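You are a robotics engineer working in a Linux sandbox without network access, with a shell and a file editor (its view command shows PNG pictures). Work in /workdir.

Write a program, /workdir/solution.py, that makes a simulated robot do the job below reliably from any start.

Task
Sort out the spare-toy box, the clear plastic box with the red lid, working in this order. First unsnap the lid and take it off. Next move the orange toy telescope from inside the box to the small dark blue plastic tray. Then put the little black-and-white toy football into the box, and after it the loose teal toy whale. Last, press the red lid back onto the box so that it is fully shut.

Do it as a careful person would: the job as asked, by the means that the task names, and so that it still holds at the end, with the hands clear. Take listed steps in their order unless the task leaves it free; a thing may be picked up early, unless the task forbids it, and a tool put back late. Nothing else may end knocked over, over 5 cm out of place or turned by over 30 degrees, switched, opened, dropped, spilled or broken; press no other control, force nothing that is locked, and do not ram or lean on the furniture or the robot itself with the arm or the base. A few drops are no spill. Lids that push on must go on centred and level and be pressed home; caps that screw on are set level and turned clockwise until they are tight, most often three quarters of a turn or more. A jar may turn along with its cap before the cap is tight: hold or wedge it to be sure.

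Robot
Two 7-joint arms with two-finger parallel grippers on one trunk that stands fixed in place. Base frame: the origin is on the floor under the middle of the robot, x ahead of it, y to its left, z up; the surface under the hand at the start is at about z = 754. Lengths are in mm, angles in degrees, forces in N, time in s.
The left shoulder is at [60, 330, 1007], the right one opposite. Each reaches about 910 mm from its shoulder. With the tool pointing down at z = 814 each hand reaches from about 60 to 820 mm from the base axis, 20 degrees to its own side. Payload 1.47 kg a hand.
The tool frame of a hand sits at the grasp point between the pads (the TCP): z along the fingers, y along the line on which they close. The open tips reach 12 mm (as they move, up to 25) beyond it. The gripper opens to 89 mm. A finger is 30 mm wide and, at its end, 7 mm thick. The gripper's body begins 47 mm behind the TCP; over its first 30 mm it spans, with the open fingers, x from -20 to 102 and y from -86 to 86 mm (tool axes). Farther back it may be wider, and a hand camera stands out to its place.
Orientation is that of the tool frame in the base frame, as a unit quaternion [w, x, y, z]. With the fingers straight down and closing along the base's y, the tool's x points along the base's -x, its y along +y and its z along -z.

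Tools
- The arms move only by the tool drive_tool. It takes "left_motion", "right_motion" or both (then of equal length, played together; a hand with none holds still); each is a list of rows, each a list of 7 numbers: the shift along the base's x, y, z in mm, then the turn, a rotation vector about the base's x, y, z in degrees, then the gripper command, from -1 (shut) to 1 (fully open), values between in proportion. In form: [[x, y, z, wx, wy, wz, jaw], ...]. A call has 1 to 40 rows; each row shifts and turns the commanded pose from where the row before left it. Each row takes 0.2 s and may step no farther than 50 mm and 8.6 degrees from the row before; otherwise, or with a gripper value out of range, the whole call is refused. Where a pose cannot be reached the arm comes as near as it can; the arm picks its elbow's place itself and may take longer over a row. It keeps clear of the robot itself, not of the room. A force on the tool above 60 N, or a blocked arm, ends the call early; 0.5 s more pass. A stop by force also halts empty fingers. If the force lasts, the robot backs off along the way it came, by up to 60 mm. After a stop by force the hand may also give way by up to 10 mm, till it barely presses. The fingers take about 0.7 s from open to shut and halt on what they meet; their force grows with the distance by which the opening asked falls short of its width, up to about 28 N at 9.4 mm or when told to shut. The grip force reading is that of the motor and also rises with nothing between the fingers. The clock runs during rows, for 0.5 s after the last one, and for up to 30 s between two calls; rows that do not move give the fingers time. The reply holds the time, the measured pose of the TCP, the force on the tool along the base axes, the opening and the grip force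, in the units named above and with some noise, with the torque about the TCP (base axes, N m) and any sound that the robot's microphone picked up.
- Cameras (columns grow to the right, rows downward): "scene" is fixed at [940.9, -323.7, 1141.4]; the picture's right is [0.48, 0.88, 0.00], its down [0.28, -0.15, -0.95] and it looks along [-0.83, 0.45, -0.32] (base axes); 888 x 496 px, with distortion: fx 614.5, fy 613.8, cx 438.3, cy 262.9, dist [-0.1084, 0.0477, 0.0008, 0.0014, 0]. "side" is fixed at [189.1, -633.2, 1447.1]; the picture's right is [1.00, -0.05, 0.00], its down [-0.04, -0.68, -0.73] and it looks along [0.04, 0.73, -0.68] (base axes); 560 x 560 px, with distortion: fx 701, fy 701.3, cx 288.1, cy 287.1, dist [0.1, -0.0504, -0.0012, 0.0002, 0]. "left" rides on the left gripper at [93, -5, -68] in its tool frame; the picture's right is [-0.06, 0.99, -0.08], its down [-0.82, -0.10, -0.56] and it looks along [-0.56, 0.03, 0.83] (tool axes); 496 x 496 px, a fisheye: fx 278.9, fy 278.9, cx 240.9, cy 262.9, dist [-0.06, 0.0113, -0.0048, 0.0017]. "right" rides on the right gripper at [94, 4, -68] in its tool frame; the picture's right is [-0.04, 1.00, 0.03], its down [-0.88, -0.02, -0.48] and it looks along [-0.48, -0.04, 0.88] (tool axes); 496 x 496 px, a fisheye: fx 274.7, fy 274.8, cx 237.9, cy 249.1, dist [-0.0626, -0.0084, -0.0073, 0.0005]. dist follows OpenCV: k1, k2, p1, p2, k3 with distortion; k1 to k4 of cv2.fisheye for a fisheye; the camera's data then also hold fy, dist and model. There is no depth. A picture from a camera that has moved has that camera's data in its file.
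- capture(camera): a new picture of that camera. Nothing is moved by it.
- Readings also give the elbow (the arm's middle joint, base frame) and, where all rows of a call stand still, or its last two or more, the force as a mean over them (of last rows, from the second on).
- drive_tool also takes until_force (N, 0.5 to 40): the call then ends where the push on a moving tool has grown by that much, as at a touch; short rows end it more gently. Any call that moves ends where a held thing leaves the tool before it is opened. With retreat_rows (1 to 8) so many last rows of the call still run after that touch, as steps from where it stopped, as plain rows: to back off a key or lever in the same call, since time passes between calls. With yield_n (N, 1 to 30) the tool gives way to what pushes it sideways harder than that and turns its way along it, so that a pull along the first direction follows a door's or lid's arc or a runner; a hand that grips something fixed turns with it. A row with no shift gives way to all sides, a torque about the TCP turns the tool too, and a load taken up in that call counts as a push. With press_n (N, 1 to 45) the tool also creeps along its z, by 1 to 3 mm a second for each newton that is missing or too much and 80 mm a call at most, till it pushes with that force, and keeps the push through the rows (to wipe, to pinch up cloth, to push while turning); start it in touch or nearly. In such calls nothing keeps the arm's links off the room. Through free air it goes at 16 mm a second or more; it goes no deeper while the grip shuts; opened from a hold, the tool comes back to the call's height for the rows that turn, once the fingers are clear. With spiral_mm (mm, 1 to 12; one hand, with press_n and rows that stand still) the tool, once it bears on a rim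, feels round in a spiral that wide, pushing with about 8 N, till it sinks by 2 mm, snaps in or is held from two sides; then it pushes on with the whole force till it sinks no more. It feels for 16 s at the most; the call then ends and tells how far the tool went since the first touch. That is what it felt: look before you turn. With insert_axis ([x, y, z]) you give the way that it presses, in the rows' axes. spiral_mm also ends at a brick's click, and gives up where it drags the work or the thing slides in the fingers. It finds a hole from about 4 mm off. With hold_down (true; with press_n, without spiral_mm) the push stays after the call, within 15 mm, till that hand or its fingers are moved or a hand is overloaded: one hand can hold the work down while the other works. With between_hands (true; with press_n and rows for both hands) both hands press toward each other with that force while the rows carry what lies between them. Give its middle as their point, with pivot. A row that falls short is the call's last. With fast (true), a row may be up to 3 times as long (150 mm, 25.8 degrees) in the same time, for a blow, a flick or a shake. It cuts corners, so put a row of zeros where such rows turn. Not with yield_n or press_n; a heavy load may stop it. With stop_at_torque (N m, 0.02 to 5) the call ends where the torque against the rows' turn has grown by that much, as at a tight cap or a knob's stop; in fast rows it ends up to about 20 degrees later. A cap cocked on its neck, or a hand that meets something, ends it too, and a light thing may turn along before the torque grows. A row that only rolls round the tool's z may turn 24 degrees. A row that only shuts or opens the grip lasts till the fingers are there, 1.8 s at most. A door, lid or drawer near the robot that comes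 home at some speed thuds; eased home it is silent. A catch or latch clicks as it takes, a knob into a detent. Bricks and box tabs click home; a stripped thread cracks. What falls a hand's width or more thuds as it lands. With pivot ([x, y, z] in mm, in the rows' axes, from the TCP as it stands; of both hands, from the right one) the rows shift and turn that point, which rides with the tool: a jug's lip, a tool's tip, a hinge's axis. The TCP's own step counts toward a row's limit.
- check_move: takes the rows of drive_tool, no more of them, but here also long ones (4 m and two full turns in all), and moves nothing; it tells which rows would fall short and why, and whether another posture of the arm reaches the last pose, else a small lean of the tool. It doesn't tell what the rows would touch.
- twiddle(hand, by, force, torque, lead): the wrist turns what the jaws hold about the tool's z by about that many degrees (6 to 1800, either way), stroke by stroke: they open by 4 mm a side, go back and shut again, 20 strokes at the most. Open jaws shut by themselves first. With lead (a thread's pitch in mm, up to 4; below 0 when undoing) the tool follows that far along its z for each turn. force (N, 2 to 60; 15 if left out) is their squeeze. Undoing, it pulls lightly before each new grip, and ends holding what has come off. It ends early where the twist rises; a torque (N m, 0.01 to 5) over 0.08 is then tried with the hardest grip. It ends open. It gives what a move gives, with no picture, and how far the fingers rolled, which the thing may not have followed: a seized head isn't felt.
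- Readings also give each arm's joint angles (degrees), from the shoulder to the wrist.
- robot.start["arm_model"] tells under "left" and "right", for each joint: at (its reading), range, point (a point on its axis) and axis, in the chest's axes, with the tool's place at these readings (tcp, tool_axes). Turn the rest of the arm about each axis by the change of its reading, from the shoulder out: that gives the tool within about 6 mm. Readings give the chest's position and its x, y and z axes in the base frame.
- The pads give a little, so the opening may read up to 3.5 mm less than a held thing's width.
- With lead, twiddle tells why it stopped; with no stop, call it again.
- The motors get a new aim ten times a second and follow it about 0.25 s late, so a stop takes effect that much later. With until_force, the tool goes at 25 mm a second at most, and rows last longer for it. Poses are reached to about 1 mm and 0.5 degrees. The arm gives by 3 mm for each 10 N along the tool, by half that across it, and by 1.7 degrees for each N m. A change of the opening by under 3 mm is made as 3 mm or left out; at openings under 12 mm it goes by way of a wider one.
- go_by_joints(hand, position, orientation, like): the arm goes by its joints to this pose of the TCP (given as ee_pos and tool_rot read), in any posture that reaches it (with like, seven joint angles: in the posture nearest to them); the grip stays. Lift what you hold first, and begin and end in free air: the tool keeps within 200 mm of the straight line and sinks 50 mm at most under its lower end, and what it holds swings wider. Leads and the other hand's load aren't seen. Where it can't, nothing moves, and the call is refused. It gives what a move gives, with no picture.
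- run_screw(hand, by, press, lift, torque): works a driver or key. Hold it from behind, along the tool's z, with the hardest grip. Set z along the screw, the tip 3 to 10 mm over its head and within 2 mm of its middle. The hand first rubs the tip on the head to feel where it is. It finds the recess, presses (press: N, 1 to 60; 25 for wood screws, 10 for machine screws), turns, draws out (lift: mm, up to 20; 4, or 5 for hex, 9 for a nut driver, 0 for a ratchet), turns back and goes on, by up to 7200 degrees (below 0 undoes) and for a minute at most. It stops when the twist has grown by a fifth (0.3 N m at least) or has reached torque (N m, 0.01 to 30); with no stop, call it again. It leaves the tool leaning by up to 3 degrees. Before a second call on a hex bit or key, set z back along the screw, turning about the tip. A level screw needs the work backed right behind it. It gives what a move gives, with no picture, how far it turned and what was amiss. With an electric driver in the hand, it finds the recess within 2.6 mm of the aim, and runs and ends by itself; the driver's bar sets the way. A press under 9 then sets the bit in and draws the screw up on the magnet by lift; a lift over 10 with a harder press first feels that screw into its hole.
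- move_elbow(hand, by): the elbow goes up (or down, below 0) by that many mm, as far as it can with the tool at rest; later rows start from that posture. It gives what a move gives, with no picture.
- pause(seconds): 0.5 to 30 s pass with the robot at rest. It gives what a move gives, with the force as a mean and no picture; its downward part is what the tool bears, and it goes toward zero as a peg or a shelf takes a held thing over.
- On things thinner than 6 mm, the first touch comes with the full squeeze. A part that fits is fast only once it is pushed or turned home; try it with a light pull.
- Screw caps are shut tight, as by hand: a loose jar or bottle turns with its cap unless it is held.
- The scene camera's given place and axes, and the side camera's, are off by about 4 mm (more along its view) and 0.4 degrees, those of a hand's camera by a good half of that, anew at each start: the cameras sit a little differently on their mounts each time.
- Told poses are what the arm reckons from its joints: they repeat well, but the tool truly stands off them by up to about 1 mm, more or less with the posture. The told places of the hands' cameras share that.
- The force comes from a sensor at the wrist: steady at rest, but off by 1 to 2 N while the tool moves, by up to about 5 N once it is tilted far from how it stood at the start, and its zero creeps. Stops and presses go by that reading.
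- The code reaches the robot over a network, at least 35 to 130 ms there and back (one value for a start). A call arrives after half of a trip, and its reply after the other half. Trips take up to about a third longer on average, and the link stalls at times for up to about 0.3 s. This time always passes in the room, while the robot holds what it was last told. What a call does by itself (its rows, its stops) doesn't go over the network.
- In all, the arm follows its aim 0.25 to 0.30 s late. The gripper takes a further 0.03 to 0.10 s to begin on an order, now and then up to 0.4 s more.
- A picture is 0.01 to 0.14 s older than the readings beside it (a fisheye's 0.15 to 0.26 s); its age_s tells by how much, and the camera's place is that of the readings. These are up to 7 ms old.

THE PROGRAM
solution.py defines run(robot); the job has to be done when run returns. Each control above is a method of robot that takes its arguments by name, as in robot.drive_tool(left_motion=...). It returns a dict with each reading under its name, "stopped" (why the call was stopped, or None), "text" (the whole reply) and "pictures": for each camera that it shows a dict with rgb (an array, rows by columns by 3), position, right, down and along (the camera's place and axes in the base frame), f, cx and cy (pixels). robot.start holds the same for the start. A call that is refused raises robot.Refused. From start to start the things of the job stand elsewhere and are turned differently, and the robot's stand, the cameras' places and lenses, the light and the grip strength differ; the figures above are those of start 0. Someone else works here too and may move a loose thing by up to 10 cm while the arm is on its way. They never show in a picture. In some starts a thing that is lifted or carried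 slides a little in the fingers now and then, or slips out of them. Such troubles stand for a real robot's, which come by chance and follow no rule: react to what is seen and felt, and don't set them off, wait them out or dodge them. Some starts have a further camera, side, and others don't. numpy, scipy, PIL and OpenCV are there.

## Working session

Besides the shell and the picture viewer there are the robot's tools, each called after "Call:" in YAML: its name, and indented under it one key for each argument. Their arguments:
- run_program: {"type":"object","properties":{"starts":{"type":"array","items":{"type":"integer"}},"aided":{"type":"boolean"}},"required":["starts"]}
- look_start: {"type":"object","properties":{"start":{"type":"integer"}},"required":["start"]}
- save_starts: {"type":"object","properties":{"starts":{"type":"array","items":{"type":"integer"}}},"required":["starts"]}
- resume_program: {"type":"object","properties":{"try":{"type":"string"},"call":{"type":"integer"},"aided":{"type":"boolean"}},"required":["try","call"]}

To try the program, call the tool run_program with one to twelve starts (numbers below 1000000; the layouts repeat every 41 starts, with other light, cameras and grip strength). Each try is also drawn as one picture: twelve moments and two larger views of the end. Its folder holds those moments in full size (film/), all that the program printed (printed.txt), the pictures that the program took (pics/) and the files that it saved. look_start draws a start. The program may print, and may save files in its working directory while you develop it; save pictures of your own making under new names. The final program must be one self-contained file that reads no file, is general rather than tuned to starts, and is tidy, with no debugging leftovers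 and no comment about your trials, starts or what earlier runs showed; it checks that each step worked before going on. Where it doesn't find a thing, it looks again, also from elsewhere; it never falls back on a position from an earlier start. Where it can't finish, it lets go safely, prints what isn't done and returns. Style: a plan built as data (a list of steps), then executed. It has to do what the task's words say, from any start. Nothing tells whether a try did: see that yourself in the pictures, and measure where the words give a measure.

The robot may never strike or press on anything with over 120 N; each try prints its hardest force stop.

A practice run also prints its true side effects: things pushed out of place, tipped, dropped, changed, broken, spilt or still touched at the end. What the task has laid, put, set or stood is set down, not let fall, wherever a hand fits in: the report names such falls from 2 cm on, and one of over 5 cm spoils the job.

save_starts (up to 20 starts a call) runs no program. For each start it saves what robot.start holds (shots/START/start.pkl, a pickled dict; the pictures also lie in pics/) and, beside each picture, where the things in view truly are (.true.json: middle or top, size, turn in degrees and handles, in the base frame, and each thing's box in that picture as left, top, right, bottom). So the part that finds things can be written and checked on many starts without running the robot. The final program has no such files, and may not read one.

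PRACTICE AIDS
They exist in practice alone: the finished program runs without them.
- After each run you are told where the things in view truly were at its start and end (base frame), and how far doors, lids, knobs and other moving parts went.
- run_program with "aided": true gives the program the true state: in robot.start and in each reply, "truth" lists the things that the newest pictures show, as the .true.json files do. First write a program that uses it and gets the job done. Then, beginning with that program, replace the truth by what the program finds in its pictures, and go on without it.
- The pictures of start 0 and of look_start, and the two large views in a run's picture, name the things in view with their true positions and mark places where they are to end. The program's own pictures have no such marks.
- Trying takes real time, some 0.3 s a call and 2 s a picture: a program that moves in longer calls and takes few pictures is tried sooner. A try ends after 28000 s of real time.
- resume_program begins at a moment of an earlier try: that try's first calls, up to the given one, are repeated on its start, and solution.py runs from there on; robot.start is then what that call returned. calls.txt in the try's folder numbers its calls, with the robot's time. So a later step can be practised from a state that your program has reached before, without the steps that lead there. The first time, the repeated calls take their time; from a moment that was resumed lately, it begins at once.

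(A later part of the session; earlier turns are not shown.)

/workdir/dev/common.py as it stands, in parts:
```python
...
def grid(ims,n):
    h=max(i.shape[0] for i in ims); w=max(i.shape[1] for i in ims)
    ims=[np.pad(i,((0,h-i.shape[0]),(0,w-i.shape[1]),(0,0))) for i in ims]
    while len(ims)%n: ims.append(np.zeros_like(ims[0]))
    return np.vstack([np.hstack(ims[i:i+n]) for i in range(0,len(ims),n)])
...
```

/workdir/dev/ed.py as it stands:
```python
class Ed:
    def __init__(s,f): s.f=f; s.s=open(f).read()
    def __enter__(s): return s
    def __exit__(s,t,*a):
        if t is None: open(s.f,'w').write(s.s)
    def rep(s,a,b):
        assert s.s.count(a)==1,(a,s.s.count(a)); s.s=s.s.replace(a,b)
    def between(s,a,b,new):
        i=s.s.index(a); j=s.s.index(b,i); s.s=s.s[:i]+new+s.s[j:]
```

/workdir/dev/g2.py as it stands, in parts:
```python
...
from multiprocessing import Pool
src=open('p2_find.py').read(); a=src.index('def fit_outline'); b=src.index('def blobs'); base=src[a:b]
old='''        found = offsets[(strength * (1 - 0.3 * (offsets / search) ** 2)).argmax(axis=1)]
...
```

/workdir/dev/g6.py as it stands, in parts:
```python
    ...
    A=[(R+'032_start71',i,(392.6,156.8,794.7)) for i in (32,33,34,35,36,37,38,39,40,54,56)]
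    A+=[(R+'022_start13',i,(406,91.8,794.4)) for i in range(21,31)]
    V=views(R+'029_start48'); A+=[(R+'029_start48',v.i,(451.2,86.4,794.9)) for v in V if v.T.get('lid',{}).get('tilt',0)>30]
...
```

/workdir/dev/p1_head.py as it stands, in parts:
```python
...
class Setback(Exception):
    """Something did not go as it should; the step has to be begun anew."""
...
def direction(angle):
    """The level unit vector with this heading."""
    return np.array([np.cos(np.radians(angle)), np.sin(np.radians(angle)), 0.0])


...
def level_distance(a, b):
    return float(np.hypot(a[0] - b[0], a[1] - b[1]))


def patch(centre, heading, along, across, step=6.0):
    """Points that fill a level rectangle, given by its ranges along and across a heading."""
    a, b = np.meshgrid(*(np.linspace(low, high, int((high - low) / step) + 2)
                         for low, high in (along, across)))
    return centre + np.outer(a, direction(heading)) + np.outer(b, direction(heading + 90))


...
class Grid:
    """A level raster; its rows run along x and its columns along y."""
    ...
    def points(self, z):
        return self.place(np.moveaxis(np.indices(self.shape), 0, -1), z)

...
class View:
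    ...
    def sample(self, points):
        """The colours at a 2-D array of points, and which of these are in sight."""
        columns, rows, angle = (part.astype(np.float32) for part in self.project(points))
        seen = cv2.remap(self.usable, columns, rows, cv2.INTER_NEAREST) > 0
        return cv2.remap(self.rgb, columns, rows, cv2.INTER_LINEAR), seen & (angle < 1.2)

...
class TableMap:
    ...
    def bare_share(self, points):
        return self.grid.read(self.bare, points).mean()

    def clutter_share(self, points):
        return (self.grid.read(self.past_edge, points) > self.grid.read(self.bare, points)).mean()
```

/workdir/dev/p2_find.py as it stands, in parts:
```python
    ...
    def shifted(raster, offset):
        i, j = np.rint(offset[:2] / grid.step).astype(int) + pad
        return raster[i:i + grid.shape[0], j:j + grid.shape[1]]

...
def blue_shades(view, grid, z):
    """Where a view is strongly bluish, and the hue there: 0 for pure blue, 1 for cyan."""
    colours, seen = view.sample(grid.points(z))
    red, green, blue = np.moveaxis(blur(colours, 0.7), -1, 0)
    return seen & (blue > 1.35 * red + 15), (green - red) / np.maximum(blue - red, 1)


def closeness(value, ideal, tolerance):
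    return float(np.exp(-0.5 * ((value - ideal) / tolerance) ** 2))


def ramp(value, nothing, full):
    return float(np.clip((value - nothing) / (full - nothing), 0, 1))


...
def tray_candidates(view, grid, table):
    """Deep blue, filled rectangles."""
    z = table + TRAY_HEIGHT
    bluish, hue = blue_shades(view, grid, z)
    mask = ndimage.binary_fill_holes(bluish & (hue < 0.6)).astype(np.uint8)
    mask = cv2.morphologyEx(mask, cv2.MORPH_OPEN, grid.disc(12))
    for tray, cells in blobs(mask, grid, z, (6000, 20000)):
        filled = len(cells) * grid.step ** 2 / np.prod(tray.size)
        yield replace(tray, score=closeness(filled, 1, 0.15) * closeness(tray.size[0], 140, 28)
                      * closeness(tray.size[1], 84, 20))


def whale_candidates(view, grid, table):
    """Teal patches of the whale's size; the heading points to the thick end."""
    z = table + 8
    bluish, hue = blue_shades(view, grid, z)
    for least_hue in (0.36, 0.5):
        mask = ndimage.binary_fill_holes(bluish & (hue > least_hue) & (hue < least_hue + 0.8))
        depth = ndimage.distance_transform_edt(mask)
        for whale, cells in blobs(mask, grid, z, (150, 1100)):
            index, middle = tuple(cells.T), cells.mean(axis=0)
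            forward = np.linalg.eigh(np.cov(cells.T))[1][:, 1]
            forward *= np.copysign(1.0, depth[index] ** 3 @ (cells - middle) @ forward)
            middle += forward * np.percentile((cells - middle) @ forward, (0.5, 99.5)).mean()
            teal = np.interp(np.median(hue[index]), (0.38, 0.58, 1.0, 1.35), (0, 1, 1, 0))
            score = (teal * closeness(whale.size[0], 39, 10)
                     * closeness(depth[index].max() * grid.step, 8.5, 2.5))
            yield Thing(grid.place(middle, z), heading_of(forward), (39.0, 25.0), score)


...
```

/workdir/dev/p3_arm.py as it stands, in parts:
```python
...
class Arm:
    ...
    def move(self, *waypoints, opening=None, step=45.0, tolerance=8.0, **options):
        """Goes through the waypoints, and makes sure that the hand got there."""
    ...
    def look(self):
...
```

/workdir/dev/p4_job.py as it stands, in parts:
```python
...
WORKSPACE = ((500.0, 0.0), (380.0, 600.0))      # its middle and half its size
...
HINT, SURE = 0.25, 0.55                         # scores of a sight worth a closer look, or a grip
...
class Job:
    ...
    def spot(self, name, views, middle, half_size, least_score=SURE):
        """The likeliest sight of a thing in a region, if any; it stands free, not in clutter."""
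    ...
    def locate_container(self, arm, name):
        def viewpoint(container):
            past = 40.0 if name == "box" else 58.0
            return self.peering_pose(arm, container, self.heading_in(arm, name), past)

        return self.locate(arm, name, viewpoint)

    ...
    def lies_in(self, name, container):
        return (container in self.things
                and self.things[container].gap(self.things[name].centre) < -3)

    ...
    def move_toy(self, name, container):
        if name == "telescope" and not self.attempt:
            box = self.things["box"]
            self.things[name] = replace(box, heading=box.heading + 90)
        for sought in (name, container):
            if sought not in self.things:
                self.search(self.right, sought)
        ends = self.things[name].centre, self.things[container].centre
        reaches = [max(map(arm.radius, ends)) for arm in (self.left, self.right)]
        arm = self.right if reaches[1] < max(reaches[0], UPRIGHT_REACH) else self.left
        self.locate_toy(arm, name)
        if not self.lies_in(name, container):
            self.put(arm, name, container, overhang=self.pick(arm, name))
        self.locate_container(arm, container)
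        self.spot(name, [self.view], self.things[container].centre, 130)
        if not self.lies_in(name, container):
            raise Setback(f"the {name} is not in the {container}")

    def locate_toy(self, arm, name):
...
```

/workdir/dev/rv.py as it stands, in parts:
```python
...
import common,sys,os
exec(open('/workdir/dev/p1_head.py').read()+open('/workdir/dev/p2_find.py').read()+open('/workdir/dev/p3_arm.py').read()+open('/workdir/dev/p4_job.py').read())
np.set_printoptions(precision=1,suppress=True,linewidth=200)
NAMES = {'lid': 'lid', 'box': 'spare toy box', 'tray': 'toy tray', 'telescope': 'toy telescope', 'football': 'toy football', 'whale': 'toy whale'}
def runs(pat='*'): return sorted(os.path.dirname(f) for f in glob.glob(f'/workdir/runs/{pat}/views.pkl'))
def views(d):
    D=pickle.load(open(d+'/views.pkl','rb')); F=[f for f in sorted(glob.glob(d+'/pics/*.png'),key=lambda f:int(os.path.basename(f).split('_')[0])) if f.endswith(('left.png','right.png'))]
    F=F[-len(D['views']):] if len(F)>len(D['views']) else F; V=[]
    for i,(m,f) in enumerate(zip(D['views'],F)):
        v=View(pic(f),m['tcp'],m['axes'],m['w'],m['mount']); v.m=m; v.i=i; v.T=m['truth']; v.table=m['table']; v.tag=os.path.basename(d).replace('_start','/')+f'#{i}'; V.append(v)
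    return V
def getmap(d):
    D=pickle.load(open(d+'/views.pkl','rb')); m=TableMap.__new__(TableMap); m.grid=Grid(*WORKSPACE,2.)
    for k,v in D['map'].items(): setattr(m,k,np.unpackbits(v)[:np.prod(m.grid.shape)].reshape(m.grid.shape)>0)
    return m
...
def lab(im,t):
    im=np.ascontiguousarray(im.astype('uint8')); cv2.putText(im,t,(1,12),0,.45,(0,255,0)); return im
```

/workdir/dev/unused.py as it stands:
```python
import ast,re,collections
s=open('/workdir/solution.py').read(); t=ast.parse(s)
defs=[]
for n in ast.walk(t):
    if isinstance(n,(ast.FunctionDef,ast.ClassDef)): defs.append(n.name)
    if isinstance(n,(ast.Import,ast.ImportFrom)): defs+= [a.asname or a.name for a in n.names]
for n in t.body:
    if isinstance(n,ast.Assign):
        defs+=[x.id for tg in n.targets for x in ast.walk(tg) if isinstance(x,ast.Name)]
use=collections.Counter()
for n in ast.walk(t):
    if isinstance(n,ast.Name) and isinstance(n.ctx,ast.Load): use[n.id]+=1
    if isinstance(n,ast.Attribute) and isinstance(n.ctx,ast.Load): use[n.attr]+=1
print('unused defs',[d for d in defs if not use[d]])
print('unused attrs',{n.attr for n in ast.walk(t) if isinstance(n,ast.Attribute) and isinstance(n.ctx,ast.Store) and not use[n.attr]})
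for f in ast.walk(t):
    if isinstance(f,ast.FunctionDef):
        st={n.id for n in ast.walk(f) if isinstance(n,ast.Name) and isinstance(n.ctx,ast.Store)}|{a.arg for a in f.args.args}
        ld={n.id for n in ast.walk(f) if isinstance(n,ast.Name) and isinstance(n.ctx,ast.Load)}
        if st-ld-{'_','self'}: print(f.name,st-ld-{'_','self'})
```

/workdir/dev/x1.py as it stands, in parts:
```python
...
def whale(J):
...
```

```bash
cd /workdir/runs && cut -c1-200 036_start134/log.txt | head -50
```

```text
1 113.8 pick R [ 465.5 -165.8  832. ] h-173 F [0.2 0.3 0.4] w37.1 q [ 127  -14 -104  132  -18   46   29] 
2 119.0 pick R [ 465.3 -165.3  758.9] h-173 F [0.3 0.2 1.1] w37.1 q [ 143  -25 -122  134  -36   39   41] TOUCH
3 120.5 pick R [ 466.2 -165.7  762.3] h-173 F [0.2 0.2 0.1] w37.1 q [ 142  -25 -121  133  -35   39   40] 
4 121.5 pick R [ 466.1 -165.7  762.3] h-173 F [0.3 0.3 0.2] w16.4 q [ 142  -25 -121  133  -35   39   40] 
5 123.4 pick R [ 466.  -165.5  845.2] h-173 F [-0.3  0.7  0.5] w16.4 q [122 -12 -98 132 -17  48  28] 
6 127.0 travel<locate R [423.1 115.  845.3] h90 F [0.1 0.1 0.6] w16.4 q [175 -61 -99  95 -61  79 175]  right hand out of reach, approached as far as the arm can: row 15 (row 15: joint 1, 7 at its end 
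7 129.3 unwind<travel R [334.9  25.1 894.4] h158 F [0.2 0.7 0.3] w16.4 q [153 -64 -77 121 -62  87 119] 
8 130.9 unwind<unwind R [334.6  25.  894.4] h158 F [-0.1  0.9  0.5] w16.4 q [141 -15 -85 126 -18  57  88] 
9 133.4 unwind<unwind R [335.1  25.1 894.6] h158 F [0.2 0.5 0.2] w16.4 q [ 64  -1 -11 126   0  54  75] 
10 136.0 travel<locate R [418.8 135.1 844.6] h83 F [0.  0.4 0.7] w16.4 q [ 65  29 -16  96   9  57 144] 
11 LOOK #0 right
      spot box [414.4  96.3 821.6] h-7.0 tilt[ 0. -0.] s0.99
12 137.5 put R [383.8  99.7 831.9] h83 F [-0.2  0.3  0.3] w16.4 q [ 68  21 -16 110   7  50 145] 
13 142.4 put R [384.2 100.3 765.9] h83 F [0.3 0.2 0.8] w16.4 q [ 66  28 -14 112  10  42 143] TOUCH
14 143.4 release<put R [383.4  99.4 765.9] h83 F [0.  0.2 0.3] w26.9 q [ 66  28 -14 112  10  42 143] 
15 144.8 release<put R [383.8  99.2 845. ] h83 F [0.2 0.6 0.3] w26.9 q [ 67  20 -16 109   7  52 145] 
16 146.9 travel<locate R [447.5 -35.9 844.7] h137 F [0.1 0.  0.5] w40.2 q [ 51  10 -14 122   4  48  77] 
17 LOOK #1 right
      spot whale [477.5 -64.9 767.6] h139.0 tilt[0. 0.] s0.92
      spot tray NONE
18 148.5 pick<move_toy R [489.4 -75.3 832.2] h139 F [0.2 0.7 0.7] w40.2 q [ 46  14 -16 119   5  48  68] 
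19 153.8 pick<move_toy R [488.7 -75.2 758.1] h139 F [0.1 0.4 0.7] w40.2 q [ 45  22 -14 122   9  37  66] TOUCH
20 154.6 pick<move_toy R [488.5 -75.4 760.5] h139 F [0.2 0.3 0.5] w40.2 q [ 45  22 -14 122   9  37  66] 
21 155.8 pick<move_toy R [488.6 -75.1 761. ] h139 F [0.1 0.4 0.5] w10.5 q [ 45  22 -14 122   9  37  66] 
22 157.6 pick<move_toy R [488.3 -75.2 844.3] h139 F [0.4 0.3 0.5] w10.5 q [ 46  13 -16 119   4  49  69] 
23 159.7 travel<locate R [420.1 136.3 844.1] h83 F [0.4 0.2 0.5] w10.5 q [ 64  29 -14  95   8  57 144] 
24 LOOK #2 right
      spot box [413.5  96.7 822.1] h-6.9 tilt[ 0. -0.] s0.99
      spot football [382.4 102.7 769.1] h0.0 tilt[0. 0.] s0.98
25 161.2 put<move_toy R [441.1  78.2 831.8] h83 F [0.2 0.4 0.3] w10.5 q [ 61  24 -16 105   8  52 138] 
26 166.2 put<move_toy R [441.4  78.4 765. ] h83 F [0.1 0.4 0.8] w10.5 q [ 60  31 -14 107  10  44 137] TOUCH
27 167.2 release<put R [441.4  78.4 764.9] h83 F [-0.1  0.5  0.4] w21.1 q [ 60  31 -14 107  10  44 137] 
28 168.6 release<put R [441.2  77.8 844. ] h83 F [0.5 0.5 0.3] w21.1 q [ 61  23 -16 104   8  54 139] 
29 169.5 travel<locate R [418.6 136.6 845. ] h83 F [0.3 0.5 0.3] w21.1 q [ 64  29 -14  95   8  57 144] 
30 LOOK #3 right
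      spot box [414.1  96.4 821.5] h-7.0 tilt[0. 0.] s0.99
      spot whale [442.5  96.5 767.6] h95.0 tilt[0. 0.] s0.80
```

```bash
cd /workdir/dev && python3 - <<'E'
from ed import Ed
with Ed('p4_job.py') as e:
    e.rep('''        self.locate_container(arm, container)
        self.spot(name, [self.view], self.things[container].centre, 130)
        if not self.lies_in(name, container):
            raise Setback(f"the {name} is not in the {container}")
''','''        if not self.is_seen_in(arm, name, container):
            raise Setback(f"the {name} is not seen in the {container}")

    def is_seen_in(self, arm, name, container):
        """Looks for a toy in a container; from its ends as well, should glare hide the toy."""
        place = self.locate_container(arm, container)
        found = self.spot(name, [self.view], place.centre, 130)
        for pose in [arm.aim.shifted(shift * direction(place.heading)) for shift in (-45, 45)]:
            if not found:
                arm.move(pose)
                found = self.spot(name, [arm.look()], place.centre, 90, HINT)
        return found and self.lies_in(name, container)
''')
E
./mk; cat > g10.py <<'E'
from rv import *
ims=[]
for n in ('022_start13','022_start52','029_start51','029_start76','032_start102','032_start64','035_start113','022_start29'):
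    d='/workdir/runs/'+n; V=views(d); M=getmap(d); c=V[5].m['things']['whale']['centre']; C=[]
    for v in V[:5]:
        for t in whale_candidates(v,Grid(*WORKSPACE,1.),V[5].table):
            gr=patch(t.centre,0.,(-60,60),(-60,60)); t.score*=(1-M.clutter_share(gr))*ramp(M.bare_share(gr),.1,.4)
            if level_distance(t.centre,c)>25: C.append((t.score,t,v))
    s,t,v=max(C,key=lambda x:x[0]); ims.append(lab(v.sample(Grid(t.centre,60,.5).points(t.centre[2]))[0],f'{v.tag} {s:.2f}'))
cv2.imwrite('g10.png',np.vstack([np.hstack(ims[:4]),np.hstack(ims[4:])])[...,::-1])
E
python3 g10.py
```

```text
1466 full.py
```

View /workdir/dev/g10.png

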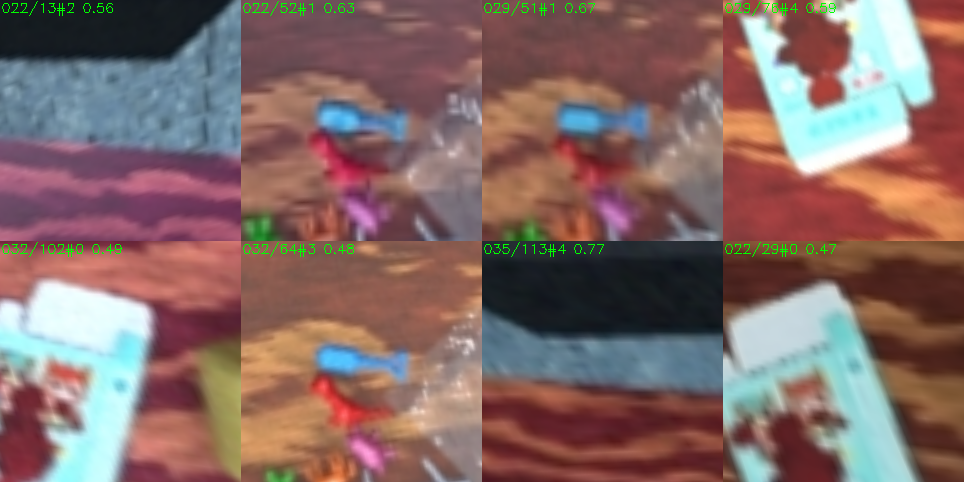

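```bash
cd /workdir/dev && python3 - <<'E'
from ed import Ed
with Ed('p2_find.py') as e:
    e.rep('''    """Where a view is strongly bluish, and the hue there: 0 for pure blue, 1 for cyan."""
''','''    """How bluish a view is, if at all, and the hue there: 0 for pure blue, 1 for cyan."""
''')
    e.rep('''    return seen & (blue > 1.35 * red + 15), (green - red) / np.maximum(blue - red, 1)
''','''    blueness = seen * (1 - (1.35 * red + 15) / (blue + 1)).clip(0)
    return blueness, (green - red) / np.maximum(blue - red, 1)
''')
    e.rep('''    bluish, hue = blue_shades(view, grid, z)
    mask = ndimage.binary_fill_holes(bluish & (hue < 0.6))''','''    blueness, hue = blue_shades(view, grid, z)
    mask = ndimage.binary_fill_holes((blueness > 0) & (hue < 0.6))''')
    e.rep('''    bluish, hue = blue_shades(view, grid, z)
    for least_hue in (0.36, 0.5):
        mask = ndimage.binary_fill_holes(bluish & (hue > least_hue) & (hue < least_hue + 0.8))
''','''    blueness, hue = blue_shades(view, grid, z)
    for low, high in ((0.36, 1.1), (0.5, 1.35)):
        mask = ndimage.binary_fill_holes((blueness > 0) & (low < hue) & (hue < high))
''')
    e.rep('''            score = (teal * closeness(whale.size[0], 39, 10)
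                     * closeness(depth[index].max() * grid.step, 8.5, 2.5))
''','''            score = (teal * ramp(np.median(blueness[index]), 0.02, 0.14)
                     * closeness(whale.size[0], 39, 10)
                     * closeness(depth[index].max() * grid.step, 8.7, 2.0))
''')
E
python3 g9.py; ./mk clean; python3 unused.py; awk 'length>100' p[1-4]*.py; ./mk; cd ../runs; for n in tray football telescope box; do echo -n "$n close: "; for f in 0{29,30,32,35}*/log.txt; do sed -n '/====  move the tele/,$p' $f | grep -A1 "LOOK" | grep "spot $n \[" ; done | sed 's/.* s\([01]\.[0-9]*\).*/\1/' | sort -n | head -12 | paste -sd' '; done
```

```text
1468 full.py
unused defs ['run', '__init__', '__init__', '__init__', '__init__', '__init__']
unused attrs set()
1468 full.py
tray close: 0.68 0.72 0.73 0.74 0.75 0.75 0.75 0.76 0.76 0.76 0.77 0.77
football close: 0.92 0.93 0.93 0.94 0.95 0.96 0.96 0.96 0.96 0.96 0.97 0.97
telescope close: 0.98 0.98 0.99 0.99 0.99 0.99 0.99 0.99 0.99 0.99 0.99 0.99
box close: 0.55 0.59 0.60 0.60 0.79 0.82 0.87 0.90 0.91 0.94 0.94 0.96multiprocessing.pool.RemoteTraceback: 
"""
Traceback (most recent call last):
  File "/workdir/dev/g9.py", line 14, in job
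    C=[t for v in vs for t in f(v,g,vi.table)]
                              ~^^^^^^^^^^^^^^
  File "<string>", line 5, in whale_candidates
TypeError: ufunc 'bitwise_and' not supported for the input types, and the inputs could not be safely coerced to any supported types according to the casting rule ''safe''
"""

The above exception was the direct cause of the following exception:

Traceback (most recent call last):
  File "/workdir/dev/g9.py", line 21, in <module>
    with Pool(2) as p: R=[r for r in p.map(job,D) if r]
                                     ~~~~~^^^^^^^
TypeError: ufunc 'bitwise_and' not supported for the input types, and the inputs could not be safely coerced to any supported types according to the casting rule ''safe''
```

```bash
cd /workdir/dev && cat g9.py && wc -l p[1-4]*.py && cat mk
```

```text
from rv import *
import rv,re
from multiprocessing import Pool
src=open('p2_find.bak').read(); ns=dict(vars(rv)); exec(src[src.index('def whale_cand'):src.index('def football_cand')],ns); old=ns['whale_candidates']
def job(d):
    L=open(d+'/log.txt').read()
    if 'put the whale' not in L: return None
    L=L[L.index('put the whale'):]; m=re.search(r'LOOK #(\d+) \w+\n(?:.*TRUTH.*\n)* +spot whale \[([^\]]*)\]',L)
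    if not m: return None
    V=views(d); c=np.array(m.group(2).split(),float); M=getmap(d); vi=V[int(m.group(1))]; o=[]
    for v in V[:5]: v.mount=[w for w in V[7:] if w.m['side']==v.m['side']][0].mount
    for f in (old,whale_candidates):
        for vs,g in ((V[:5],Grid(*WORKSPACE,1.)),([vi],Grid(c,150,1.))):
            C=[t for v in vs for t in f(v,g,vi.table)]
            for t in C:
                gr=patch(t.centre,0.,(-60,60),(-60,60)); t.score*=(1-M.clutter_share(gr))*ramp(M.bare_share(gr),.1,.4)
            o+=[max([t.score for t in C if level_distance(t.centre,c)<20]+[0]),max([t.score for t in C if level_distance(t.centre,c)>=20]+[0])]
    return os.path.basename(d),o
if __name__=='__main__':
    D=[d for p in ('022*','029*','030*','032*','035*') for d in runs(p)]
    with Pool(2) as p: R=[r for r in p.map(job,D) if r]
    np.set_printoptions(precision=2); A=np.array([r[1] for r in R]); print(len(A)); print(np.percentile(A,(0,5,50,95,100),axis=0))
    for n,o in R:
        if o[4]-o[5]<.5 or o[6]-o[7]<.7: print(n,np.array(o))
  319 p1_head.py
  272 p2_find.py
  184 p3_arm.py
  692 p4_job.py
 1467 total
#!/bin/bash
cd /workdir/dev
cat p1_head.py <(echo) p2_find.py p3_arm.py p4_job.py > full.py
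if [ "$1" = clean ]; then cp full.py ../solution.py; else cat full.py p9_log.py $@ > ../solution.py; fi
python3 -c "import sys; sys.dont_write_bytecode=True; sys.path.insert(0,'..'); import solution"; wc -l full.py
```

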